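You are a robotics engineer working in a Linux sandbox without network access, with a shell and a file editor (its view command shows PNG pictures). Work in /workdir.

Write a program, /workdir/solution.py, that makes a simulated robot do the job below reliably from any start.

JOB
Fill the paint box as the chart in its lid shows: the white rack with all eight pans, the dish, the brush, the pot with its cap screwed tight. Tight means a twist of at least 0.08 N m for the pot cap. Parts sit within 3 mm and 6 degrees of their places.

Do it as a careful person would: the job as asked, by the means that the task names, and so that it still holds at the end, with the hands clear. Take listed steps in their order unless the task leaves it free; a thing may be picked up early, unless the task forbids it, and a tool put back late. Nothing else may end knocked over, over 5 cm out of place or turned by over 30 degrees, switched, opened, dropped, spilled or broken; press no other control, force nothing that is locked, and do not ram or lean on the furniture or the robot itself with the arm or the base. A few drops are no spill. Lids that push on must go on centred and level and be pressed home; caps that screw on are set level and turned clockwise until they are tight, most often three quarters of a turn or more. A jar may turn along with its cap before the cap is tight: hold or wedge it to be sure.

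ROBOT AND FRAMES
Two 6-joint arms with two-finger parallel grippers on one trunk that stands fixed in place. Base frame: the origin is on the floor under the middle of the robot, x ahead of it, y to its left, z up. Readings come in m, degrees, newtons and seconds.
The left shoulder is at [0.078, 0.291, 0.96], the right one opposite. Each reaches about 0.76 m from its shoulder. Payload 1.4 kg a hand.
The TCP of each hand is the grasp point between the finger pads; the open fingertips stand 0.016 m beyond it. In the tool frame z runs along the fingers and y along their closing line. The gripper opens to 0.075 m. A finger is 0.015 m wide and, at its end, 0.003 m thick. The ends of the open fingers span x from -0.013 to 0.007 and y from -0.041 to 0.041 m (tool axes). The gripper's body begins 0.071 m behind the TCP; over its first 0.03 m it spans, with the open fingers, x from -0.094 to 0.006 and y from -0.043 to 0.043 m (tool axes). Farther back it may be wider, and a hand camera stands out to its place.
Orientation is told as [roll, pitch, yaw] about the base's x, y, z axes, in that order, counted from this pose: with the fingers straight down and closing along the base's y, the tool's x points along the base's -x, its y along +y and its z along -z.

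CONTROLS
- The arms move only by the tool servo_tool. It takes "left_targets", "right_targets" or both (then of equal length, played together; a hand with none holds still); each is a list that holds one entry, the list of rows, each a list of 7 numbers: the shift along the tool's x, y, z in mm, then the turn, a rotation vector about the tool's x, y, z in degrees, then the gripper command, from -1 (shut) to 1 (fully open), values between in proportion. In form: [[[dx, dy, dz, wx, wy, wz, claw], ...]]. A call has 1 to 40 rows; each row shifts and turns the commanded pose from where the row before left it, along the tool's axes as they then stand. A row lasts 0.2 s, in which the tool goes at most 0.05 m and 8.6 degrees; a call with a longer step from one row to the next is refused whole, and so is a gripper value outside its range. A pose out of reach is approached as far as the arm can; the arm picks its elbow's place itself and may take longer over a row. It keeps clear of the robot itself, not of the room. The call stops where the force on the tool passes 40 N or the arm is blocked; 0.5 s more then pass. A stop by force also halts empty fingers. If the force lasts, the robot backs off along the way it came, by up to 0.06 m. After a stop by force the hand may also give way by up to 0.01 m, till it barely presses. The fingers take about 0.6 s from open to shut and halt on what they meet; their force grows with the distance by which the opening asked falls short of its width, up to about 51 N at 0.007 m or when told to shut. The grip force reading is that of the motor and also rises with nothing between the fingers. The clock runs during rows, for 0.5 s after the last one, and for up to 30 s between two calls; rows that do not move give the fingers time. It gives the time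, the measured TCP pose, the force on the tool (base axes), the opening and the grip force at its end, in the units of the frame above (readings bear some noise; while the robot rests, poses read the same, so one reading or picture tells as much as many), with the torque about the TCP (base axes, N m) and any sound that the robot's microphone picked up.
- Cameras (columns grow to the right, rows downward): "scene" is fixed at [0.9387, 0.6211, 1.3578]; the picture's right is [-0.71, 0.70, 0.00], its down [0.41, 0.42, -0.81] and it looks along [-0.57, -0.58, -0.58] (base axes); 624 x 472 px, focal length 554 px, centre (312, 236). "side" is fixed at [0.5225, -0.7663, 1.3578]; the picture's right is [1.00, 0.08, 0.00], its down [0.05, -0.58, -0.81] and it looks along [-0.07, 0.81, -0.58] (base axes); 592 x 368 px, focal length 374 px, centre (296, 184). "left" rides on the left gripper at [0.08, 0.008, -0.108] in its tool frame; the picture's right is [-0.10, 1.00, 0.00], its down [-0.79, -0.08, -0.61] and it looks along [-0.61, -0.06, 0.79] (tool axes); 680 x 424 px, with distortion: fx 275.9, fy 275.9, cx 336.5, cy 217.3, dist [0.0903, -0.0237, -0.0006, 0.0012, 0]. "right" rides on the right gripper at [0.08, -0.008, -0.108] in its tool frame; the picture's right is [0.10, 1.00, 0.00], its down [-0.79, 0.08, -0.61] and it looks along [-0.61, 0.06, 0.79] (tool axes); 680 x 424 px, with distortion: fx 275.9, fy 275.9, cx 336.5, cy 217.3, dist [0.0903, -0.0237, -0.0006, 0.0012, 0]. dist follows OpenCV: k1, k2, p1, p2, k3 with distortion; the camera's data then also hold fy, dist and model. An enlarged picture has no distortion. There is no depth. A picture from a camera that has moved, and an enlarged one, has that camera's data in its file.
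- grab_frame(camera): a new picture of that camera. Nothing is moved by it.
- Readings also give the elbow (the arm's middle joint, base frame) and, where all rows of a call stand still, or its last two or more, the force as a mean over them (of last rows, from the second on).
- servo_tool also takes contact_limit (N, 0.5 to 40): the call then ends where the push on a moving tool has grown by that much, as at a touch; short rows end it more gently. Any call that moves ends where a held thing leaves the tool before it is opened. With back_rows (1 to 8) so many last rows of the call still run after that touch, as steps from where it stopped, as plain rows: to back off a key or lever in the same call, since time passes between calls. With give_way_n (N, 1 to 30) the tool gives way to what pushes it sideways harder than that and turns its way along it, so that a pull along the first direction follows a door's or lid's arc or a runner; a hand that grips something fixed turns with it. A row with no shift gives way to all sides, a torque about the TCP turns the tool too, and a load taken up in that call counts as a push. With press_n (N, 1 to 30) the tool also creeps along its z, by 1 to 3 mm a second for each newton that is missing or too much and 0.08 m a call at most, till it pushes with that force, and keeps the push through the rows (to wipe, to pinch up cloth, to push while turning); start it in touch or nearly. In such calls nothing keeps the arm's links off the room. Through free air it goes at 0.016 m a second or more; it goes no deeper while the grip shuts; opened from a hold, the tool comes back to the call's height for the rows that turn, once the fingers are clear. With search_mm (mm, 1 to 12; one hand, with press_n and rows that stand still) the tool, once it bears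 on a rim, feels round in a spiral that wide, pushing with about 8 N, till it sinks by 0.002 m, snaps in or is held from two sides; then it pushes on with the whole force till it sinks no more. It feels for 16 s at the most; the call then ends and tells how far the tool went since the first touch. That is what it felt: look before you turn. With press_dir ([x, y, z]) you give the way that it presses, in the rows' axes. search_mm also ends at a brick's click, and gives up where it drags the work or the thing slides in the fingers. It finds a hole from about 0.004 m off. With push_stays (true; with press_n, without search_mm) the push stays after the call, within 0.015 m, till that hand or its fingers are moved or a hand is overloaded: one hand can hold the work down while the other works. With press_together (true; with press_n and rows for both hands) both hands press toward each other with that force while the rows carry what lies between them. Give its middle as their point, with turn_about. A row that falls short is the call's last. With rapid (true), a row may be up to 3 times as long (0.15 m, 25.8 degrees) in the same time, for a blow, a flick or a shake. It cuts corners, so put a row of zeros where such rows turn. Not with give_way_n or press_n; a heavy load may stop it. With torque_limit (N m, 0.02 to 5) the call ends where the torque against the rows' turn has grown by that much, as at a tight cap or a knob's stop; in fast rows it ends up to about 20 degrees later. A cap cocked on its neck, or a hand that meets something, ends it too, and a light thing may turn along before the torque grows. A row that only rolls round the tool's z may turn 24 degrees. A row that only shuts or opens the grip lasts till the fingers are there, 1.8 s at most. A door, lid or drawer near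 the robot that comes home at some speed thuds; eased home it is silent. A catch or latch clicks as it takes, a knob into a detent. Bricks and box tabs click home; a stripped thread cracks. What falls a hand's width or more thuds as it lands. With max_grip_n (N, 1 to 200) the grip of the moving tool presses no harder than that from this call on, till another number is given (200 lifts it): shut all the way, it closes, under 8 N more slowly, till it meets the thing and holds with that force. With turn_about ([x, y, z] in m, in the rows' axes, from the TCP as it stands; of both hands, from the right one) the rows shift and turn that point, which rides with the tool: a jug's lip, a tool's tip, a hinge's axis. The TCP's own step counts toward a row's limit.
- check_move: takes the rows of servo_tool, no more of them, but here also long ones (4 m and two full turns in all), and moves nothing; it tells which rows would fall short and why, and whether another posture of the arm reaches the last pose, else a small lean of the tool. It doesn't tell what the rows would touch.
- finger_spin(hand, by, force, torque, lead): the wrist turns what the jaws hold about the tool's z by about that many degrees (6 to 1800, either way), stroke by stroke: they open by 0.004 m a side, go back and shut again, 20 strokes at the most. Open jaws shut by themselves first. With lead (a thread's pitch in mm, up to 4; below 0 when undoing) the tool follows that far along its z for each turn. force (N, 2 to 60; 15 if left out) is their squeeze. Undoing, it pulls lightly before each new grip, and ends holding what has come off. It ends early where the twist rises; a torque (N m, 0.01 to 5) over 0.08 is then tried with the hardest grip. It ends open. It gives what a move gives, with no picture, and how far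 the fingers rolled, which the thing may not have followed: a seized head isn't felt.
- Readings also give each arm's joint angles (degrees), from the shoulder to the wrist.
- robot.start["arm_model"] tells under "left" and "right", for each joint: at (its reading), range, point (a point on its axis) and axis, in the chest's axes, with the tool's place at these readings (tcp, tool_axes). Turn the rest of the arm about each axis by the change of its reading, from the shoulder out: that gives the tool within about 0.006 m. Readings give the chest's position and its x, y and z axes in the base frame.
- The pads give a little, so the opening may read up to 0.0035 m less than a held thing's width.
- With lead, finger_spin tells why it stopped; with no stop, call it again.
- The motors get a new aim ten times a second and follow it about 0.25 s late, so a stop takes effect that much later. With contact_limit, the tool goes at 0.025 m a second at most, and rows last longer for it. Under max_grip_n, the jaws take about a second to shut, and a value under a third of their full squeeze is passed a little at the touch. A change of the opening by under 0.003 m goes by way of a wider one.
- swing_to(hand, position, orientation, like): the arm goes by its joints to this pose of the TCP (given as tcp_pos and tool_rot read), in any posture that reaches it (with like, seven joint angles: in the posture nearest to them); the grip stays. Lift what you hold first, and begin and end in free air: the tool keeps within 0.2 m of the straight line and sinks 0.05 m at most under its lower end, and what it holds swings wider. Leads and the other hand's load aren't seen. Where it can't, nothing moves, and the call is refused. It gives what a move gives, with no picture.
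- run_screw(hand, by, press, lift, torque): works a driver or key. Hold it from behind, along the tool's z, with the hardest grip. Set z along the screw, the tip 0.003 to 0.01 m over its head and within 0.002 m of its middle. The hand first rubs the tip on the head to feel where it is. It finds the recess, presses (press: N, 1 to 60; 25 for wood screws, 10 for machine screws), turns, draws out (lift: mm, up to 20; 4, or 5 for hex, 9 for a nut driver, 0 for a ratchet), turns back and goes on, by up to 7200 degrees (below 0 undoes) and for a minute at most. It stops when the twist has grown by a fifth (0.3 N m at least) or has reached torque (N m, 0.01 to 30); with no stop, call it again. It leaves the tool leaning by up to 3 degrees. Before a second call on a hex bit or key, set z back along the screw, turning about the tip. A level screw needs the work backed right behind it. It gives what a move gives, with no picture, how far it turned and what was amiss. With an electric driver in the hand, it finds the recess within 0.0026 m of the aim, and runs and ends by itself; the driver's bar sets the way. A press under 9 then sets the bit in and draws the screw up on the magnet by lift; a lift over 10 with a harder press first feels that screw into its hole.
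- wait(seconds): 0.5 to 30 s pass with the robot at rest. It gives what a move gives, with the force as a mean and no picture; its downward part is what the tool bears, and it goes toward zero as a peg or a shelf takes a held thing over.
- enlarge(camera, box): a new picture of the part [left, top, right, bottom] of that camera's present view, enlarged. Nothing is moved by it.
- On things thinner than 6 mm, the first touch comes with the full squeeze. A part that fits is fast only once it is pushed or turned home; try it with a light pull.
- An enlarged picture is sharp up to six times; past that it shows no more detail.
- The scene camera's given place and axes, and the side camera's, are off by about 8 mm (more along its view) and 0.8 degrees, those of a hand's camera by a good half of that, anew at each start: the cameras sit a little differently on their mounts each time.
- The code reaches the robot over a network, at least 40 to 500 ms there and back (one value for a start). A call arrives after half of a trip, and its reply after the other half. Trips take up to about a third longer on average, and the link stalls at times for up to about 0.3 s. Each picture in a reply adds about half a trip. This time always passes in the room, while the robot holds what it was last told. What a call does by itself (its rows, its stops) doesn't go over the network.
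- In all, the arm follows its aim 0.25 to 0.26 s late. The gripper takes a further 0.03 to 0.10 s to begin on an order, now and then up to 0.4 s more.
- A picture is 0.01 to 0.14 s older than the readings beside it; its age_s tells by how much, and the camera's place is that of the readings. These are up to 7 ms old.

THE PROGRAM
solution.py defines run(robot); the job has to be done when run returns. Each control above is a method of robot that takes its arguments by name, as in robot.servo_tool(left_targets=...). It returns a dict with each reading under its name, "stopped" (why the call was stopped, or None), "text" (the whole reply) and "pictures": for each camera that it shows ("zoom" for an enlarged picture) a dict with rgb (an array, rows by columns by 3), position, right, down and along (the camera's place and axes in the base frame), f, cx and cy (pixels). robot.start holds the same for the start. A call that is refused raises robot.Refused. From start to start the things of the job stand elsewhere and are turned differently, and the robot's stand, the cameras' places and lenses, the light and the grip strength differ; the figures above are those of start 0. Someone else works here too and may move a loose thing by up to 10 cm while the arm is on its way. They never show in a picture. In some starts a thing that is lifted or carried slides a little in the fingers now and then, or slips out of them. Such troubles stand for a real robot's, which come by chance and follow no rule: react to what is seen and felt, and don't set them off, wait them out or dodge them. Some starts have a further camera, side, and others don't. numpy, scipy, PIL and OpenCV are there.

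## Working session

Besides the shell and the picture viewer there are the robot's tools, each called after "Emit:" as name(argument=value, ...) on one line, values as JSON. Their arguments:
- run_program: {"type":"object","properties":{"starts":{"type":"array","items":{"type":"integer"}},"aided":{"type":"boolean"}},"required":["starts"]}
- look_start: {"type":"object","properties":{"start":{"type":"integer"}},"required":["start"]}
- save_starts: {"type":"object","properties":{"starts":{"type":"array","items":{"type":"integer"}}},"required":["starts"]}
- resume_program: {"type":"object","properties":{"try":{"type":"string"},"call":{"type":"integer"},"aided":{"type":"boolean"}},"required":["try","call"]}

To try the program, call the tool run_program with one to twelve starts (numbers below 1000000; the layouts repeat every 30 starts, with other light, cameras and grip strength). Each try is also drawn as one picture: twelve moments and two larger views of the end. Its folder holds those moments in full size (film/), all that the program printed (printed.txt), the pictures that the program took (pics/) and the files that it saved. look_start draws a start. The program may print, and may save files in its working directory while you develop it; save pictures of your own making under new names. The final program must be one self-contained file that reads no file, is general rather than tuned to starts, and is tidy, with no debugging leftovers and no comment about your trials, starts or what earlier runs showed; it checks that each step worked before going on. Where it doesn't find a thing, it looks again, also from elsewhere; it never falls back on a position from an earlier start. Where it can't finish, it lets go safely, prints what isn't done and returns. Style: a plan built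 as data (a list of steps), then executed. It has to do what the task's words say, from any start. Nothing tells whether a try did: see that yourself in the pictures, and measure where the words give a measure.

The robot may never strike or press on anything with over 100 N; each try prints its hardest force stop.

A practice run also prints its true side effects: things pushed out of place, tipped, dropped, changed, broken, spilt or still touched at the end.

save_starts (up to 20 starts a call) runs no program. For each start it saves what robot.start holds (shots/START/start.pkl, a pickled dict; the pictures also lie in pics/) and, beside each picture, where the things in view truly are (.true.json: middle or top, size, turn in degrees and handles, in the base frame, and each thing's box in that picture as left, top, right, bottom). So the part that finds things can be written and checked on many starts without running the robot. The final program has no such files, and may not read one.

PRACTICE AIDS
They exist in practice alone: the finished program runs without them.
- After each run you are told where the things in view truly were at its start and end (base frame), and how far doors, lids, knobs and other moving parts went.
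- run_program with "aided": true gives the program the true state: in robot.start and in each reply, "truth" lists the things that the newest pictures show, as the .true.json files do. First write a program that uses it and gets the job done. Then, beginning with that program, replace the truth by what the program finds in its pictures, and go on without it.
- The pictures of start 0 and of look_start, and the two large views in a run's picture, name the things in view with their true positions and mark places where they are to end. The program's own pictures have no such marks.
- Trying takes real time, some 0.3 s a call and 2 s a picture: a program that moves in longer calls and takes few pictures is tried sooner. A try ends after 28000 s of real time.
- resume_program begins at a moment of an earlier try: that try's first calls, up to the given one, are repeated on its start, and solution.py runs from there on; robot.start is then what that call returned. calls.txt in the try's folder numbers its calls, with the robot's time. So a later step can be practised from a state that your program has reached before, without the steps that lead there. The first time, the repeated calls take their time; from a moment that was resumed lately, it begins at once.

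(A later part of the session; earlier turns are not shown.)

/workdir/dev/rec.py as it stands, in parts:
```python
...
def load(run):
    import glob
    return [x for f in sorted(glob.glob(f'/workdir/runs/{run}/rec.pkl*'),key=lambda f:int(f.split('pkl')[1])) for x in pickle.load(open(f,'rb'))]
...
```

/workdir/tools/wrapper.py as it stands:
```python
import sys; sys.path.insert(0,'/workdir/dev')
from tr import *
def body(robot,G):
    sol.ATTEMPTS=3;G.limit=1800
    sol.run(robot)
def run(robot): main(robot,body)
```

Emit:
run_program(starts=[61,92,93,98])

```text
start 61: the program ran to its end; ended at 1323 s after 672 calls; force stops 0; side effects: none; picture: runs/026_start61/film.png
truly, at the start (base frame, m): paint box middle [0.595, -0.08, 0.773], turned -90.0 degrees; pan rack middle [0.636, 0.203, 0.774], turned -90.0 degrees; yellow paint pan middle [0.567, 0.309, 0.768], turned -144.0 degrees; orange paint pan middle [0.516, 0.126, 0.768], turned -23.0 degrees; red paint pan middle [0.554, 0.26, 0.768], turned -115.0 degrees; pink paint pan middle [0.475, 0.04, 0.768], turned -119.0 degrees; purple paint pan middle [0.468, 0.092, 0.768], turned 75.0 degrees; blue paint pan middle [0.487, 0.257, 0.768], turned 6.0 degrees; green paint pan middle [0.574, 0.192, 0.768], turned -50.0 degrees; black paint pan middle [0.464, -0.025, 0.768], turned -85.0 degrees; mixing dish middle [0.645, -0.356, 0.768], turned -102.0 degrees; water pot middle [0.783, -0.251, 0.774], turned -87.0 degrees; paint brush middle [0.51, -0.32, 0.766], turned -93.0 degrees; pot cap middle [0.585, -0.25, 0.766], turned 76.0 degrees; gold star middle [0.54, -0.49, 0.782], turned -91.0 degrees; cross beam middle [0.51, -0.635, 0.765], turned -86.0 degrees
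truly, at the end (base frame, m): paint box middle [0.598, -0.05, 0.773], turned -94.0 degrees; pan rack middle [0.638, -0.053, 0.782], turned -94.0 degrees; yellow paint pan middle [0.646, 0.044, 0.78], turned -95.0 degrees; orange paint pan middle [0.643, 0.019, 0.78], turned -94.0 degrees; red paint pan middle [0.642, -0.006, 0.78], turned -94.0 degrees; pink paint pan middle [0.64, -0.032, 0.78], turned -94.0 degrees; purple paint pan middle [0.637, -0.073, 0.78], turned 86.0 degrees; blue paint pan middle [0.634, -0.098, 0.78], turned 86.0 degrees; green paint pan middle [0.633, -0.124, 0.78], turned -94.0 degrees; black paint pan middle [0.631, -0.149, 0.78], turned -94.0 degrees; mixing dish middle [0.588, -0.079, 0.776], turned -94.0 degrees; water pot middle [0.584, 0.037, 0.782], turned -95.0 degrees; paint brush middle [0.549, -0.077, 0.782], turned 86.0 degrees; pot cap middle [0.584, 0.037, 0.794], turned 161.0 degrees; gold star middle [0.54, -0.49, 0.782], turned -91.0 degrees; cross beam middle [0.51, -0.635, 0.765], turned -86.0 degrees
truly, parts that move: paint box lid turns from 0 (shut) to 110 (open) degrees: 110 at the start, 110 to 110 on the way, 110 at the end
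Trouble: no way to bring the pink to its place.
Trouble: no way to bring the pink to its place.
Trouble: the pink does not go in.
Trouble: the right arm cannot reach there.
The box is filled and the cap is tight.

start 92: the program ran to its end; ended at 920 s after 527 calls; force stops 0; side effects: none; picture: runs/026_start92/film.png
truly, at the start (base frame, m): paint box middle [0.441, -0.133, 0.773], turned -87.0 degrees; pan rack middle [0.506, 0.195, 0.774], turned -93.0 degrees; yellow paint pan middle [0.305, 0.052, 0.768], turned 84.0 degrees; orange paint pan middle [0.468, 0.048, 0.768], turned 37.0 degrees; red paint pan middle [0.403, 0.181, 0.768], turned 14.0 degrees; pink paint pan middle [0.311, -0.082, 0.768], turned -121.0 degrees; purple paint pan middle [0.397, 0.041, 0.768], turned -71.0 degrees; blue paint pan middle [0.348, 0.236, 0.768], turned -56.0 degrees; green paint pan middle [0.363, 0.109, 0.768], turned 168.0 degrees; black paint pan middle [0.419, 0.088, 0.768], turned 127.0 degrees; mixing dish middle [0.62, -0.341, 0.768], turned -60.0 degrees; water pot middle [0.473, -0.363, 0.774], turned 79.0 degrees; paint brush middle [0.382, -0.4, 0.766], turned -94.0 degrees; pot cap middle [0.471, -0.44, 0.766], turned -14.0 degrees; paint box lid middle [0.553, -0.128, 0.836], turned to 110.0 degrees (shut 0.0, open 110.0); folded glasses middle [0.578, 0.07, 0.781], turned -86.0 degrees
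truly, at the end (base frame, m): paint box middle [0.441, -0.133, 0.773], turned -87.0 degrees; pan rack middle [0.48, -0.132, 0.782], turned -87.0 degrees; yellow paint pan middle [0.475, -0.034, 0.78], turned 93.0 degrees; orange paint pan middle [0.476, -0.06, 0.78], turned -87.0 degrees; red paint pan middle [0.478, -0.086, 0.78], turned 93.0 degrees; pink paint pan middle [0.479, -0.111, 0.78], turned -87.0 degrees; purple paint pan middle [0.481, -0.152, 0.78], turned -87.0 degrees; blue paint pan middle [0.482, -0.178, 0.78], turned -87.0 degrees; green paint pan middle [0.483, -0.203, 0.78], turned 93.0 degrees; black paint pan middle [0.485, -0.228, 0.78], turned 93.0 degrees; mixing dish middle [0.435, -0.164, 0.776], turned -87.0 degrees; water pot middle [0.416, -0.049, 0.782], turned 92.0 degrees; paint brush middle [0.395, -0.163, 0.782], turned 93.0 degrees; pot cap middle [0.416, -0.049, 0.794], turned 63.0 degrees; gold star middle [0.39, -0.54, 0.782], turned -91.0 degrees; cross beam middle [0.36, -0.685, 0.765], turned -86.0 degrees
truly, parts that move: paint box lid turns from 0 (shut) to 110 (open) degrees: 110 at the start, 110 to 110 on the way, 110 at the end
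The box is filled and the cap is tight.

start 93: the program ran to its end; ended at 1018 s after 549 calls; force stops 0; side effects: none; picture: runs/026_start93/film.png
truly, at the start (base frame, m): paint box middle [0.551, -0.056, 0.773], turned -89.0 degrees; pan rack middle [0.59, 0.209, 0.774], turned -93.0 degrees; yellow paint pan middle [0.472, 0.221, 0.768], turned -59.0 degrees; orange paint pan middle [0.432, 0.108, 0.768], turned -85.0 degrees; red paint pan middle [0.432, 0.308, 0.768], turned 147.0 degrees; pink paint pan middle [0.415, 0.04, 0.768], turned 156.0 degrees; purple paint pan middle [0.497, 0.178, 0.768], turned -80.0 degrees; blue paint pan middle [0.497, 0.268, 0.768], turned 62.0 degrees; green paint pan middle [0.516, 0.127, 0.768], turned -26.0 degrees; black paint pan middle [0.453, 0.168, 0.768], turned 14.0 degrees; mixing dish middle [0.425, -0.117, 0.768], turned -80.0 degrees; water pot middle [0.627, -0.318, 0.774], turned -4.0 degrees; paint brush middle [0.454, -0.313, 0.766], turned -118.0 degrees; pot cap middle [0.691, -0.325, 0.766], turned -81.0 degrees; paint box lid middle [0.664, -0.054, 0.836], turned to 110.0 degrees (shut 0.0, open 110.0)
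truly, at the end (base frame, m): paint box middle [0.534, -0.071, 0.773], turned -85.0 degrees; pan rack middle [0.573, -0.067, 0.782], turned -85.0 degrees; yellow paint pan middle [0.564, 0.029, 0.78], turned -85.0 degrees; orange paint pan middle [0.566, 0.004, 0.78], turned -85.0 degrees; red paint pan middle [0.569, -0.022, 0.78], turned 95.0 degrees; pink paint pan middle [0.571, -0.047, 0.78], turned 95.0 degrees; purple paint pan middle [0.575, -0.088, 0.78], turned -85.0 degrees; blue paint pan middle [0.577, -0.113, 0.78], turned 95.0 degrees; green paint pan middle [0.58, -0.138, 0.78], turned -85.0 degrees; black paint pan middle [0.582, -0.164, 0.78], turned 95.0 degrees; mixing dish middle [0.529, -0.102, 0.776], turned -85.0 degrees; water pot middle [0.505, 0.012, 0.782], turned 5.0 degrees; paint brush middle [0.489, -0.107, 0.782], turned -85.0 degrees; pot cap middle [0.505, 0.012, 0.794], turned 1.0 degrees; gold star middle [0.49, -0.49, 0.782], turned -91.0 degrees; cross beam middle [0.46, -0.635, 0.765], turned -86.0 degrees
truly, parts that move: paint box lid turns from 0 (shut) to 110 (open) degrees: 110 at the start, 110 to 110 on the way, 110 at the end
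The box is filled and the cap is tight.

start 98: the program ran to its end; ended at 919 s after 521 calls; force stops 0; side effects: none; picture: runs/026_start98/film.png
truly, at the start (base frame, m): paint box middle [0.535, -0.05, 0.773], turned -82.0 degrees; pan rack middle [0.511, 0.367, 0.774], turned 90.0 degrees; yellow paint pan middle [0.392, 0.147, 0.768], turned -3.0 degrees; orange paint pan middle [0.35, 0.335, 0.768], turned 162.0 degrees; red paint pan middle [0.429, 0.267, 0.768], turned -117.0 degrees; pink paint pan middle [0.505, 0.196, 0.768], turned 105.0 degrees; purple paint pan middle [0.437, 0.186, 0.768], turned 42.0 degrees; blue paint pan middle [0.428, 0.377, 0.768], turned 79.0 degrees; green paint pan middle [0.445, 0.122, 0.768], turned 76.0 degrees; black paint pan middle [0.396, 0.018, 0.768], turned 101.0 degrees; mixing dish middle [0.668, -0.284, 0.768], turned 94.0 degrees; water pot middle [0.391, -0.058, 0.774], turned -95.0 degrees; paint brush middle [0.465, -0.292, 0.766], turned -57.0 degrees; pot cap middle [0.36, -0.334, 0.766], turned -159.0 degrees; folded glasses middle [0.628, 0.17, 0.781], turned -86.0 degrees; paint box lid middle [0.647, -0.035, 0.836], turned to 110.0 degrees (shut 0.0, open 110.0)
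truly, at the end (base frame, m): paint box middle [0.535, -0.05, 0.773], turned -82.0 degrees; pan rack middle [0.574, -0.045, 0.782], turned 98.0 degrees; yellow paint pan middle [0.561, 0.052, 0.78], turned 98.0 degrees; orange paint pan middle [0.564, 0.026, 0.78], turned -82.0 degrees; red paint pan middle [0.568, 0.001, 0.78], turned -82.0 degrees; pink paint pan middle [0.571, -0.024, 0.78], turned -82.0 degrees; purple paint pan middle [0.577, -0.065, 0.78], turned 98.0 degrees; blue paint pan middle [0.581, -0.09, 0.78], turned 98.0 degrees; green paint pan middle [0.584, -0.115, 0.78], turned -82.0 degrees; black paint pan middle [0.587, -0.141, 0.78], turned 98.0 degrees; mixing dish middle [0.531, -0.082, 0.776], turned 98.0 degrees; water pot middle [0.503, 0.031, 0.782], turned -83.0 degrees; paint brush middle [0.493, -0.087, 0.782], turned 98.0 degrees; pot cap middle [0.503, 0.031, 0.794], turned -93.0 degrees; gold star middle [0.44, -0.44, 0.782], turned -91.0 degrees; cross beam middle [0.41, -0.585, 0.765], turned -86.0 degrees
truly, parts that move: paint box lid turns from 0 (shut) to 110 (open) degrees: 110 at the start, 110 to 110 on the way, 110 at the end
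The box is filled and the cap is tight.
```

```bash
cd /workdir; cp solution.py fallback_026.py; cp tools/wrapper.py solution.py
```

```text
(no output)
```

Emit:
run_program(starts=[61,90,95,97,99,100,102,104], aided=true)

```text
start 61: the program ran to its end; ended at 1224 s after 594 calls; force stops 0; side effects: none; picture: runs/027_start61/film.png
truly, at the start (base frame, m): paint box middle [0.595, -0.08, 0.773], turned -90.0 degrees; pan rack middle [0.636, 0.203, 0.774], turned -90.0 degrees; yellow paint pan middle [0.567, 0.309, 0.768], turned -144.0 degrees; orange paint pan middle [0.516, 0.126, 0.768], turned -23.0 degrees; red paint pan middle [0.554, 0.26, 0.768], turned -115.0 degrees; pink paint pan middle [0.475, 0.04, 0.768], turned -119.0 degrees; purple paint pan middle [0.468, 0.092, 0.768], turned 75.0 degrees; blue paint pan middle [0.487, 0.257, 0.768], turned 6.0 degrees; green paint pan middle [0.574, 0.192, 0.768], turned -50.0 degrees; black paint pan middle [0.464, -0.025, 0.768], turned -85.0 degrees; mixing dish middle [0.645, -0.356, 0.768], turned -102.0 degrees; water pot middle [0.783, -0.251, 0.774], turned -87.0 degrees; paint brush middle [0.51, -0.32, 0.766], turned -93.0 degrees; pot cap middle [0.585, -0.25, 0.766], turned 76.0 degrees; gold star middle [0.54, -0.49, 0.782], turned -91.0 degrees; cross beam middle [0.51, -0.635, 0.765], turned -86.0 degrees
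truly, at the end (base frame, m): paint box middle [0.584, -0.063, 0.773], turned -90.0 degrees; pan rack middle [0.624, -0.063, 0.782], turned -90.0 degrees; yellow paint pan middle [0.623, 0.035, 0.78], turned -90.0 degrees; orange paint pan middle [0.623, 0.009, 0.78], turned -90.0 degrees; red paint pan middle [0.623, -0.016, 0.78], turned -90.0 degrees; pink paint pan middle [0.623, -0.042, 0.78], turned -90.0 degrees; purple paint pan middle [0.624, -0.083, 0.78], turned 90.0 degrees; blue paint pan middle [0.624, -0.108, 0.78], turned 90.0 degrees; green paint pan middle [0.624, -0.134, 0.78], turned -90.0 degrees; black paint pan middle [0.624, -0.16, 0.78], turned -90.0 degrees; mixing dish middle [0.576, -0.093, 0.776], turned -90.0 degrees; water pot middle [0.563, 0.022, 0.782], turned -90.0 degrees; paint brush middle [0.536, -0.093, 0.782], turned 90.0 degrees; pot cap middle [0.563, 0.022, 0.794], turned 152.0 degrees; gold star middle [0.54, -0.49, 0.782], turned -91.0 degrees; cross beam middle [0.51, -0.635, 0.765], turned -86.0 degrees
truly, parts that move: paint box lid turns from 0 (shut) to 110 (open) degrees: 110 at the start, 110 to 110 on the way, 110 at the end
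The box is filled and the cap is tight.

start 90: the program ran to its end; ended at 984 s after 531 calls; force stops 0; side effects: none; picture: runs/027_start90/film.png
truly, at the start (base frame, m): paint box middle [0.552, -0.029, 0.773], turned -86.0 degrees; pan rack middle [0.58, 0.307, 0.774], turned 87.0 degrees; yellow paint pan middle [0.497, 0.373, 0.768], turned 154.0 degrees; orange paint pan middle [0.437, -0.002, 0.768], turned -87.0 degrees; red paint pan middle [0.471, 0.133, 0.768], turned 168.0 degrees; pink paint pan middle [0.432, -0.1, 0.768], turned -112.0 degrees; purple paint pan middle [0.418, 0.371, 0.768], turned -148.0 degrees; blue paint pan middle [0.497, 0.262, 0.768], turned 74.0 degrees; green paint pan middle [0.415, 0.077, 0.768], turned -135.0 degrees; black paint pan middle [0.403, 0.201, 0.768], turned -32.0 degrees; mixing dish middle [0.562, -0.261, 0.768], turned -154.0 degrees; water pot middle [0.709, -0.157, 0.774], turned 75.0 degrees; paint brush middle [0.418, -0.283, 0.766], turned -97.0 degrees; pot cap middle [0.494, -0.368, 0.766], turned -114.0 degrees; gold star middle [0.49, -0.44, 0.782], turned -91.0 degrees; cross beam middle [0.46, -0.585, 0.765], turned -86.0 degrees
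truly, at the end (base frame, m): paint box middle [0.536, -0.026, 0.773], turned -83.0 degrees; pan rack middle [0.575, -0.021, 0.782], turned 97.0 degrees; yellow paint pan middle [0.563, 0.075, 0.78], turned 97.0 degrees; orange paint pan middle [0.566, 0.05, 0.78], turned -83.0 degrees; red paint pan middle [0.57, 0.024, 0.78], turned -83.0 degrees; pink paint pan middle [0.573, -0.001, 0.78], turned -83.0 degrees; purple paint pan middle [0.578, -0.042, 0.78], turned -83.0 degrees; blue paint pan middle [0.581, -0.067, 0.78], turned 97.0 degrees; green paint pan middle [0.584, -0.092, 0.78], turned -83.0 degrees; black paint pan middle [0.587, -0.118, 0.78], turned -83.0 degrees; mixing dish middle [0.532, -0.056, 0.776], turned -83.0 degrees; water pot middle [0.504, 0.056, 0.782], turned 97.0 degrees; paint brush middle [0.492, -0.061, 0.782], turned -83.0 degrees; pot cap middle [0.504, 0.056, 0.794], turned -17.0 degrees; gold star middle [0.49, -0.44, 0.782], turned -91.0 degrees; cross beam middle [0.46, -0.585, 0.765], turned -86.0 degrees
truly, parts that move: paint box lid turns from 0 (shut) to 110 (open) degrees: 110 at the start, 110 to 110 on the way, 110 at the end
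The box is filled and the cap is tight.

start 95: the program ran to its end; ended at 1047 s after 579 calls; force stops 0; side effects: none; picture: runs/027_start95/film.png
truly, at the start (base frame, m): paint box middle [0.606, -0.106, 0.773], turned -90.0 degrees; pan rack middle [0.636, 0.227, 0.774], turned -83.0 degrees; yellow paint pan middle [0.481, 0.233, 0.768], turned -65.0 degrees; orange paint pan middle [0.493, 0.095, 0.768], turned -159.0 degrees; red paint pan middle [0.553, 0.264, 0.768], turned 176.0 degrees; pink paint pan middle [0.48, -0.088, 0.768], turned 97.0 degrees; purple paint pan middle [0.503, -0.035, 0.768], turned 108.0 degrees; blue paint pan middle [0.505, 0.314, 0.768], turned 175.0 degrees; green paint pan middle [0.448, 0.135, 0.768], turned -29.0 degrees; black paint pan middle [0.547, 0.183, 0.768], turned 150.0 degrees; mixing dish middle [0.606, -0.343, 0.768], turned -7.0 degrees; water pot middle [0.729, -0.351, 0.774], turned 73.0 degrees; paint brush middle [0.515, -0.304, 0.766], turned -89.0 degrees; pot cap middle [0.467, -0.298, 0.766], turned -79.0 degrees; gold star middle [0.54, -0.49, 0.782], turned -91.0 degrees; cross beam middle [0.51, -0.635, 0.765], turned -86.0 degrees
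truly, at the end (base frame, m): paint box middle [0.606, -0.106, 0.773], turned -90.0 degrees; pan rack middle [0.646, -0.106, 0.782], turned -90.0 degrees; yellow paint pan middle [0.646, -0.009, 0.78], turned -90.0 degrees; orange paint pan middle [0.645, -0.035, 0.78], turned -90.0 degrees; red paint pan middle [0.645, -0.06, 0.78], turned 90.0 degrees; pink paint pan middle [0.645, -0.086, 0.78], turned -90.0 degrees; purple paint pan middle [0.646, -0.127, 0.78], turned -90.0 degrees; blue paint pan middle [0.645, -0.152, 0.78], turned -90.0 degrees; green paint pan middle [0.645, -0.178, 0.78], turned -90.0 degrees; black paint pan middle [0.645, -0.203, 0.78], turned -90.0 degrees; mixing dish middle [0.598, -0.136, 0.776], turned 90.0 degrees; water pot middle [0.585, -0.021, 0.782], turned 89.0 degrees; paint brush middle [0.559, -0.137, 0.782], turned 90.0 degrees; pot cap middle [0.585, -0.021, 0.794], turned -19.0 degrees; gold star middle [0.54, -0.49, 0.782], turned -91.0 degrees; cross beam middle [0.51, -0.635, 0.765], turned -86.0 degrees
truly, parts that move: paint box lid turns from 0 (shut) to 110 (open) degrees: 110 at the start, 110 to 110 on the way, 110 at the end
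The box is filled and the cap is tight.

start 97: the program ran to its end; ended at 1071 s after 590 calls; force stops 0; side effects: none; picture: runs/027_start97/film.png
truly, at the start (base frame, m): paint box middle [0.624, -0.055, 0.773], turned -95.0 degrees; pan rack middle [0.64, 0.25, 0.774], turned -86.0 degrees; yellow paint pan middle [0.57, 0.216, 0.768], turned 28.0 degrees; orange paint pan middle [0.499, 0.096, 0.768], turned 63.0 degrees; red paint pan middle [0.552, 0.348, 0.768], turned -2.0 degrees; pink paint pan middle [0.485, 0.033, 0.768], turned 166.0 degrees; purple paint pan middle [0.524, 0.265, 0.768], turned -26.0 degrees; blue paint pan middle [0.475, 0.207, 0.768], turned -122.0 degrees; green paint pan middle [0.699, 0.292, 0.768], turned 123.0 degrees; black paint pan middle [0.572, 0.154, 0.768], turned 164.0 degrees; mixing dish middle [0.6, -0.27, 0.768], turned 74.0 degrees; water pot middle [0.487, -0.048, 0.774], turned -161.0 degrees; paint brush middle [0.513, -0.218, 0.766], turned -89.0 degrees; pot cap middle [0.463, -0.139, 0.766], turned -11.0 degrees; paint box lid middle [0.736, -0.066, 0.836], turned to 110.0 degrees (shut 0.0, open 110.0)
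truly, at the end (base frame, m): paint box middle [0.638, -0.029, 0.773], turned -100.0 degrees; pan rack middle [0.677, -0.036, 0.782], turned -100.0 degrees; yellow paint pan middle [0.694, 0.059, 0.78], turned 80.0 degrees; orange paint pan middle [0.689, 0.034, 0.78], turned 80.0 degrees; red paint pan middle [0.685, 0.009, 0.78], turned -100.0 degrees; pink paint pan middle [0.68, -0.016, 0.78], turned -100.0 degrees; purple paint pan middle [0.673, -0.056, 0.78], turned -100.0 degrees; blue paint pan middle [0.669, -0.081, 0.78], turned -100.0 degrees; green paint pan middle [0.665, -0.107, 0.78], turned 80.0 degrees; black paint pan middle [0.66, -0.132, 0.78], turned -100.0 degrees; mixing dish middle [0.625, -0.057, 0.776], turned 80.0 degrees; water pot middle [0.632, 0.058, 0.782], turned -100.0 degrees; paint brush middle [0.586, -0.05, 0.782], turned -100.0 degrees; pot cap middle [0.632, 0.058, 0.794], turned 84.0 degrees; gold star middle [0.54, -0.44, 0.782], turned -91.0 degrees; cross beam middle [0.51, -0.585, 0.765], turned -86.0 degrees
truly, parts that move: paint box lid turns from 0 (shut) to 110 (open) degrees: 110 at the start, 110 to 110 on the way, 110 at the end
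The box is filled and the cap is tight.

start 99: the program ran to its end; ended at 1235 s after 581 calls; force stops 0; side effects: none; picture: runs/027_start99/film.png
truly, at the start (base frame, m): paint box middle [0.505, -0.133, 0.773], turned -93.0 degrees; pan rack middle [0.561, 0.149, 0.774], turned -92.0 degrees; yellow paint pan middle [0.426, 0.117, 0.768], turned -86.0 degrees; orange paint pan middle [0.382, 0.004, 0.768], turned -14.0 degrees; red paint pan middle [0.423, 0.174, 0.768], turned 48.0 degrees; pink paint pan middle [0.374, -0.05, 0.768], turned 77.0 degrees; purple paint pan middle [0.371, 0.209, 0.768], turned 45.0 degrees; blue paint pan middle [0.404, 0.069, 0.768], turned 42.0 degrees; green paint pan middle [0.455, 0.043, 0.768], turned -15.0 degrees; black paint pan middle [0.483, 0.186, 0.768], turned -63.0 degrees; mixing dish middle [0.505, -0.319, 0.768], turned 0.0 degrees; water pot middle [0.39, -0.165, 0.774], turned -79.0 degrees; paint brush middle [0.381, -0.316, 0.766], turned -97.0 degrees; pot cap middle [0.643, -0.223, 0.766], turned 100.0 degrees; paint box lid middle [0.618, -0.14, 0.836], turned to 110.0 degrees (shut 0.0, open 110.0)
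truly, at the end (base frame, m): paint box middle [0.501, -0.125, 0.773], turned -92.0 degrees; pan rack middle [0.54, -0.126, 0.782], turned -92.0 degrees; yellow paint pan middle [0.543, -0.029, 0.78], turned -92.0 degrees; orange paint pan middle [0.542, -0.054, 0.78], turned -92.0 degrees; red paint pan middle [0.541, -0.08, 0.78], turned 88.0 degrees; pink paint pan middle [0.541, -0.105, 0.78], turned -92.0 degrees; purple paint pan middle [0.539, -0.146, 0.78], turned 88.0 degrees; blue paint pan middle [0.539, -0.171, 0.78], turned 88.0 degrees; green paint pan middle [0.538, -0.197, 0.78], turned 88.0 degrees; black paint pan middle [0.537, -0.222, 0.78], turned -92.0 degrees; mixing dish middle [0.492, -0.154, 0.776], turned 88.0 degrees; water pot middle [0.483, -0.039, 0.782], turned -92.0 degrees; paint brush middle [0.452, -0.153, 0.782], turned 88.0 degrees; pot cap middle [0.483, -0.039, 0.794], turned 143.0 degrees; gold star middle [0.44, -0.54, 0.782], turned -91.0 degrees; cross beam middle [0.41, -0.685, 0.765], turned -86.0 degrees
truly, parts that move: paint box lid turns from 0 (shut) to 110 (open) degrees: 110 at the start, 110 to 110 on the way, 110 at the end
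The box is filled and the cap is tight.

start 100: the program ran to its end; ended at 1037 s after 555 calls; force stops 0; side effects: none; picture: runs/027_start100/film.png
truly, at the start (base frame, m): paint box middle [0.607, -0.052, 0.773], turned -87.0 degrees; pan rack middle [0.63, 0.273, 0.774], turned 91.0 degrees; yellow paint pan middle [0.451, 0.212, 0.768], turned -26.0 degrees; orange paint pan middle [0.562, 0.169, 0.768], turned 23.0 degrees; red paint pan middle [0.556, 0.366, 0.768], turned -141.0 degrees; pink paint pan middle [0.564, 0.292, 0.768], turned -157.0 degrees; purple paint pan middle [0.49, 0.136, 0.768], turned 123.0 degrees; blue paint pan middle [0.497, 0.185, 0.768], turned 84.0 degrees; green paint pan middle [0.467, 0.333, 0.768], turned 55.0 degrees; black paint pan middle [0.489, 0.034, 0.768], turned -156.0 degrees; mixing dish middle [0.597, -0.242, 0.768], turned -151.0 degrees; water pot middle [0.487, -0.071, 0.774], turned 92.0 degrees; paint brush middle [0.478, -0.249, 0.766], turned -76.0 degrees; pot cap middle [0.538, -0.372, 0.766], turned 128.0 degrees; gold star middle [0.54, -0.44, 0.782], turned -91.0 degrees; cross beam middle [0.51, -0.585, 0.765], turned -86.0 degrees
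truly, at the end (base frame, m): paint box middle [0.607, -0.052, 0.773], turned -87.0 degrees; pan rack middle [0.646, -0.05, 0.782], turned 93.0 degrees; yellow paint pan middle [0.641, 0.047, 0.78], turned -87.0 degrees; orange paint pan middle [0.643, 0.021, 0.78], turned 93.0 degrees; red paint pan middle [0.644, -0.005, 0.78], turned -87.0 degrees; pink paint pan middle [0.645, -0.03, 0.78], turned -87.0 degrees; purple paint pan middle [0.647, -0.07, 0.78], turned 93.0 degrees; blue paint pan middle [0.649, -0.096, 0.78], turned 93.0 degrees; green paint pan middle [0.65, -0.122, 0.78], turned 93.0 degrees; black paint pan middle [0.651, -0.147, 0.78], turned -87.0 degrees; mixing dish middle [0.601, -0.083, 0.776], turned -87.0 degrees; water pot middle [0.582, 0.032, 0.782], turned 92.0 degrees; paint brush middle [0.561, -0.085, 0.782], turned 93.0 degrees; pot cap middle [0.582, 0.032, 0.794], turned -109.0 degrees; gold star middle [0.54, -0.44, 0.782], turned -91.0 degrees; cross beam middle [0.51, -0.585, 0.765], turned -86.0 degrees
truly, parts that move: paint box lid turns from 0 (shut) to 110 (open) degrees: 110 at the start, 110 to 110 on the way, 110 at the end
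The box is filled and the cap is tight.

start 102: the program ran to its end; ended at 1156 s after 644 calls; force stops 0; side effects: none; picture: runs/027_start102/film.png
truly, at the start (base frame, m): paint box middle [0.59, -0.102, 0.773], turned -94.0 degrees; pan rack middle [0.623, 0.182, 0.774], turned -89.0 degrees; yellow paint pan middle [0.685, 0.188, 0.768], turned 156.0 degrees; orange paint pan middle [0.573, 0.165, 0.768], turned -169.0 degrees; red paint pan middle [0.474, 0.199, 0.768], turned -144.0 degrees; pink paint pan middle [0.493, 0.144, 0.768], turned 87.0 degrees; purple paint pan middle [0.536, 0.076, 0.768], turned -170.0 degrees; blue paint pan middle [0.464, 0.093, 0.768], turned 27.0 degrees; green paint pan middle [0.455, 0.003, 0.768], turned 137.0 degrees; black paint pan middle [0.475, -0.093, 0.768], turned -108.0 degrees; mixing dish middle [0.758, -0.355, 0.768], turned 147.0 degrees; water pot middle [0.56, -0.432, 0.774], turned 32.0 degrees; paint brush middle [0.468, -0.357, 0.766], turned -98.0 degrees; pot cap middle [0.652, -0.353, 0.766], turned -19.0 degrees; paint box lid middle [0.702, -0.109, 0.836], turned to 110.0 degrees (shut 0.0, open 110.0); gold star middle [0.54, -0.54, 0.782], turned -91.0 degrees
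truly, at the end (base frame, m): paint box middle [0.589, -0.102, 0.773], turned -93.0 degrees; pan rack middle [0.629, -0.105, 0.782], turned -93.0 degrees; yellow paint pan middle [0.634, -0.008, 0.78], turned 87.0 degrees; orange paint pan middle [0.633, -0.033, 0.78], turned -93.0 degrees; red paint pan middle [0.631, -0.059, 0.78], turned -93.0 degrees; pink paint pan middle [0.63, -0.084, 0.78], turned 86.0 degrees; purple paint pan middle [0.627, -0.125, 0.78], turned -93.0 degrees; blue paint pan middle [0.626, -0.151, 0.78], turned 87.0 degrees; green paint pan middle [0.624, -0.176, 0.78], turned 87.0 degrees; black paint pan middle [0.623, -0.201, 0.78], turned -93.0 degrees; mixing dish middle [0.579, -0.132, 0.776], turned -93.0 degrees; water pot middle [0.573, -0.016, 0.782], turned 86.0 degrees; paint brush middle [0.54, -0.128, 0.782], turned -93.0 degrees; pot cap middle [0.573, -0.016, 0.794], turned -36.0 degrees; gold star middle [0.54, -0.54, 0.782], turned -91.0 degrees; cross beam middle [0.51, -0.685, 0.765], turned -86.0 degrees
truly, parts that move: paint box lid turns from 0 (shut) to 110 (open) degrees: 110 at the start, 110 to 110 on the way, 110 at the end
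The box is filled and the cap is tight.

start 104: the program ran to its end; ended at 1039 s after 554 calls; force stops 0; side effects: none; picture: runs/027_start104/film.png
truly, at the start (base frame, m): paint box middle [0.545, -0.13, 0.773], turned -90.0 degrees; pan rack middle [0.603, 0.163, 0.774], turned -86.0 degrees; yellow paint pan middle [0.525, 0.216, 0.768], turned 32.0 degrees; orange paint pan middle [0.426, 0.113, 0.768], turned -165.0 degrees; red paint pan middle [0.48, 0.256, 0.768], turned 179.0 degrees; pink paint pan middle [0.432, 0.004, 0.768], turned 37.0 degrees; purple paint pan middle [0.441, 0.211, 0.768], turned -168.0 degrees; blue paint pan middle [0.53, 0.096, 0.768], turned -60.0 degrees; green paint pan middle [0.481, 0.182, 0.768], turned -13.0 degrees; black paint pan middle [0.417, -0.077, 0.768], turned 29.0 degrees; mixing dish middle [0.547, -0.409, 0.768], turned -35.0 degrees; water pot middle [0.429, -0.202, 0.774], turned -22.0 degrees; paint brush middle [0.463, -0.367, 0.766], turned -91.0 degrees; pot cap middle [0.391, -0.28, 0.766], turned 20.0 degrees; paint box lid middle [0.657, -0.13, 0.836], turned to 110.0 degrees (shut 0.0, open 110.0); gold star middle [0.49, -0.54, 0.782], turned -91.0 degrees
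truly, at the end (base frame, m): paint box middle [0.545, -0.13, 0.773], turned -90.0 degrees; pan rack middle [0.585, -0.13, 0.782], turned -90.0 degrees; yellow paint pan middle [0.585, -0.033, 0.78], turned 90.0 degrees; orange paint pan middle [0.585, -0.058, 0.78], turned -90.0 degrees; red paint pan middle [0.585, -0.084, 0.78], turned -90.0 degrees; pink paint pan middle [0.584, -0.109, 0.78], turned 90.0 degrees; purple paint pan middle [0.585, -0.15, 0.78], turned -90.0 degrees; blue paint pan middle [0.585, -0.176, 0.78], turned -90.0 degrees; green paint pan middle [0.585, -0.201, 0.78], turned 90.0 degrees; black paint pan middle [0.585, -0.227, 0.78], turned 90.0 degrees; mixing dish middle [0.537, -0.16, 0.776], turned -90.0 degrees; water pot middle [0.524, -0.045, 0.782], turned -1.0 degrees; paint brush middle [0.496, -0.161, 0.782], turned -90.0 degrees; pot cap middle [0.524, -0.045, 0.794], turned 80.0 degrees; gold star middle [0.49, -0.54, 0.782], turned -91.0 degrees; cross beam middle [0.46, -0.685, 0.765], turned -86.0 degrees
truly, parts that move: paint box lid turns from 0 (shut) to 110 (open) degrees: 110 at the start, 110 to 110 on the way, 110 at the end
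The box is filled and the cap is tight.
```

```bash
cd /workdir; for s in 61 90 95 97 99 100 102 104; do echo "== $s"; grep "recover\|TROUB\|UNSEAT\|SOUND\|LOST\|weak\|squeeze\|approached False\|PICK box\|RAKE\|ABOUT\|poor\|cpu" runs/027_start$s/trace.txt | cut -c1-120; done
```

```text
== 61
[24 59] TROUBLE no way to bring the pink to its place
[24 59] TROUBLE no way to bring the pink to its place
[330 691] PICK box right w 6.7 lean 24 cost 2.2 2.1 spot q [10. 56. 67. 34. 93.  9.]
[353 757]  RAKE pot [0.783, -0.251, 0.774]
[574 1165] PICK box right w 6.7 lean 24 cost 2.1 2.2 spot q [17. 52. 74. 31. 95. 15.]
[594 1224] cpu 104
== 90
[294 548] PICK box right w 6.7 lean 16 cost 1.9 1.7 spot q [17. 57. 62. 44. 93. 11.]
[510 916] PICK box right w 6.7 lean 16 cost 1.8 1.9 spot q [20. 53. 71. 40. 91.  5.]
[531 984] cpu 95
== 95
[579 1047] cpu 98
== 97
[20 47] TROUBLE no way to bring the pink to its place
[20 47] TROUBLE no way to bring the pink to its place
[265 516]    weak box q0.45 c1.00 s0.67 err [-0.3  3.2  1. ] z 0.773 tilt 0
[265 516]  recover rack the box has moved away
[275 536]    weak box q0.45 c1.00 s0.67 err [-0.1  3.2  1. ] z 0.773 tilt 0
[277 539] TROUBLE the box has moved away
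[590 1070] cpu 96
== 99
[261 565]    poor dish 0.13 1.00
[261 565]    LOST dish q0.13 c0.25 s1.00 err [25.2 34.8 -2.3] z 0.768 tilt 0
[261 565]  approached False err [25.5 34.9 -2.2] z 0.768 tilt 0
[261 565]  ABOUT dish err [25.5 34.9 -2.2] z 0.768 tilt 0
[272 593]  recover dish the right arm was stopped: stopped in row 10 (right hand): the held thing left the tool; the com
[274 594] TROUBLE the right arm was stopped: stopped in row 10 (right hand): the held thing left the tool; the commanded
[358 774] PICK box right w 6.7 lean 8 cost 1.2 1.3 spot q [ 6. 45. 86. 39. 91. 10.]
[560 1160] PICK box right w 6.7 lean 8 cost 1.3 1.2 spot q [15. 47. 81. 41. 90. -0.]
[581 1235] cpu 120
== 100
[21 50] TROUBLE no way to bring the pink to its place
[21 50] TROUBLE no way to bring the pink to its place
[555 1037] cpu 94
== 102
[18 39]    weak dish q0.35 c0.65 s0.93 err [-1.  -0.9  0.2] z 0.768 tilt 0
[20 45]    weak dish q0.35 c0.65 s0.93 err [-1.1 -0.8  0.3] z 0.768 tilt 0
[22 52] TROUBLE no way to bring the pink to its place
[22 52] TROUBLE no way to bring the pink to its place
[350 649]  RAKE dish [0.758, -0.355, 0.768]
[644 1156] cpu 101
== 104
[25 69]    poor pink 0.01 1.00
[25 69]    LOST pink q0.01 c0.25 s1.00 err [-46.1 -60.2   4.1] z 0.768 tilt 0
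[25 69]  approached False err [ 7.  14.3  1. ] z 0.768 tilt 0
[554 1039] cpu 90
```

```bash
cd /workdir; for s in 61 97 100 102; do echo "== $s"; grep "PICK\| set \[" runs/027_start$s/trace.txt | head -14 | awk '{ if ($3=="PICK") printf "%s:%s w%s l%s c%s/%s %s| ", $4,substr($5,1,1),$7,$9,$11,$12,($13=="spot"?"spot":""); else printf "@%s %s | ", $4,$5}'; echo; done; sed -n '/^\[26[0-9] /,/^\[28[0-9] /p' runs/027_start97/trace.txt | cut -c1-140 | head -30
```

```text
== 61
purple:l w19 l30 c2.2/3.6 | red:l w19 l30 c2.3/2.9 | blue:l w19 l30 c4.0/3.2 | orange:l w19 l30 c3.0/2.8 | green:l w19 l30 c2.6/3.6 | yellow:l w19 l30 c2.5/2.8 | black:l w19 l30 c2.5/5.7 | rack:l w10.6 l30 c3.0/2.2 spot| @[494.06 180.82] | pink:l w30 l0 c1.9/2.0 | rack:l w23.3 l8 c1.7/1.8 spot| @[479.53 60.74] | rack:r w10.6 l36 c3.6/4.2 | dish:r w46 l30 c3.1/2.7 | 
== 97
purple:l w19 l30 c2.5/3.5 | red:l w19 l30 c3.0/3.0 | blue:l w19 l30 c2.1/3.4 | orange:l w19 l30 c2.2/3.2 | green:l w19 l46 c6.8/4.0 | yellow:l w19 l30 c2.6/3.3 | black:l w30 l24 c2.2/1.8 spot| @[465.45 119.88] | black:l w19 l36 c2.8/3.7 | pink:l w19 l30 c4.8/5.2 | rack:l w10.6 l30 c3.8/2.5 spot| @[496.23 121.93] | rack:r w10.6 l50 c6.9/6.0 | @[508.91 89.03] | 
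== 100
purple:l w19 l30 c2.3/3.8 | red:l w19 l30 c2.5/2.7 | blue:l w19 l30 c2.1/2.8 | orange:l w19 l30 c2.6/2.8 | green:l w19 l30 c2.1/2.9 | yellow:l w19 l30 c2.4/2.9 | black:l w19 l30 c2.4/3.0 | pink:l w19 l24 c2.4/7.3 | rack:l w10.6 l24 c3.4/2.4 spot| @[463.53 90.05] | rack:r w10.6 l42 c6.0/4.2 | dish:r w46 l30 c3.2/2.8 | brush:r w11.5 l8 c1.7/2.2 | pot:l w40 l30 c3.1/3.6 | 
== 102
purple:l w19 l30 c2.6/3.6 | red:l w19 l24 c1.8/2.7 | blue:l w19 l30 c2.2/2.9 | orange:l w19 l24 c2.7/2.7 | green:l w19 l30 c2.9/3.2 | yellow:l w30 l42 c4.0/4.7 spot| @[479.77 179.63] | yellow:l w19 l24 c1.9/2.9 | black:l w19 l30 c2.8/3.5 | pink:l w19 l30 c2.2/5.9 | rack:l w10.6 l24 c5.3/4.3 spot| @[463.26 -29.01] | rack:r w10.6 l36 c3.2/3.8 | cap:r w37 l30 c3.5/2.1 spot| 
[263 512]   glide err [ 1.5  0.5  4.4  0.3 -0.3 -0.2]
[263 512]  held w 11.2 in hand [ 0.46  0.01  0.63  0.02 -0.49  0.  ]
[265 516]    found box [639. -26.] err [-0.3  3.2  1. ] z 0.773 tilt 0
[265 516]    weak box q0.45 c1.00 s0.67 err [-0.3  3.2  1. ] z 0.773 tilt 0
[265 516]  recover rack the box has moved away
[266 520]   glide err [ 2.   1.2  6.6  0.4 -0.8  0.1]
[266 520]  set down at [510.  90.] 15
[269 527]   glide err [ 2.3  2.   5.5  0.6 -0.7  0. ]
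[272 532]   press moved [-1.6 -0.7 -1.1 -0.6  0.2  0.2] F [0.5, 0.0, 3.4]
[275 536]    weak box q0.45 c1.00 s0.67 err [-0.1  3.2  1. ] z 0.773 tilt 0
[275 536]  set [508.91  89.03] err [2.9 1.  0.5] z 0.774 tilt 0
[277 539]    found rack [507.  90.] err [1.1 1.8 0.2] z 0.774 tilt 0
[277 539] TROUBLE the box has moved away
[277 539] PICK rack right w 10.6 lean 54 cost 7.0 16.3  q [ 47.  53.  85.  -5. 117.  20.]
[279 545]  approached True err [2.1 1.1 0.2] z 0.774 tilt 0
[286 557]   glide err [ 2.9  2.2  6.7  0.6 -0.8  0. ]
```

```bash
cd /workdir; ls runs/027_start104/pics | head -30 | tr '\n' ' '; python - <<'E'
import json,glob
t=json.load(open(sorted(glob.glob('/workdir/shots/0/pics/*scene.true.json'))[0]))
print(type(t)); 
for x in (t if isinstance(t,list) else t.get('things',t)):
    s=json.dumps(x if isinstance(x,dict) else {x:t[x]})
    if 'brush' in s or 'paint box' in s: print(s[:700])
E
```

```text
000_left.json 000_left.png 000_right.json 000_right.png 000_scene.json 000_scene.png 000_side.json 000_side.png 002_zoom.json 002_zoom.png 005_zoom.json 005_zoom.png 006_left.json 006_left.png 007_right.json 007_right.png 010_left.json 010_left.png 012_right.json 012_right.png 015_left.json 015_left.png 018_right.json 018_right.png 020_left.json 020_left.png 023_right.json 023_right.png 026_left.json 026_left.png <class 'dict'>
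{"name": "paint box", "centre": [0.552, -0.029, 0.773], "size": [0.25, 0.136, 0.026], "yaw": -86.0, "tilt": 0, "foot_top_z": [0.76, 0.786], "box": [153, 210, 288, 315]}
{"name": "paint brush", "centre": [0.418, -0.283, 0.766], "size": [0.156, 0.012, 0.012], "yaw": -97.0, "tilt": 15, "foot_top_z": [0.758, 0.773], "box": [173, 163, 209, 195]}
{"name": "paint box lid", "centre": [0.664, -0.02, 0.836], "handles": [[0.685, -0.019, 0.901]], "moves": "turns", "axis": [-0.08, 1.0, 0.0], "pivot": [0.621, -0.024, 0.778], "now": 110.0, "shut_open": [0.0, 110.0], "box": [74, 189, 225, 322]}
```

```bash
cd /workdir; python - <<'E'
import cv2,glob,numpy as np
fs=sorted(glob.glob('runs/027_start104/pics/*_left.png')+glob.glob('runs/027_start104/pics/*_right.png'))
a=cv2.imread(fs[-1]);b=cv2.imread(fs[-2]);print(fs[-2:])
cv2.imwrite('/tmp/a.png',cv2.resize(np.hstack([b,a]),None,fx=1.3,fy=1.3,interpolation=cv2.INTER_CUBIC))
E
```

```text
['runs/027_start104/pics/604_right.png', 'runs/027_start104/pics/608_right.png']
```

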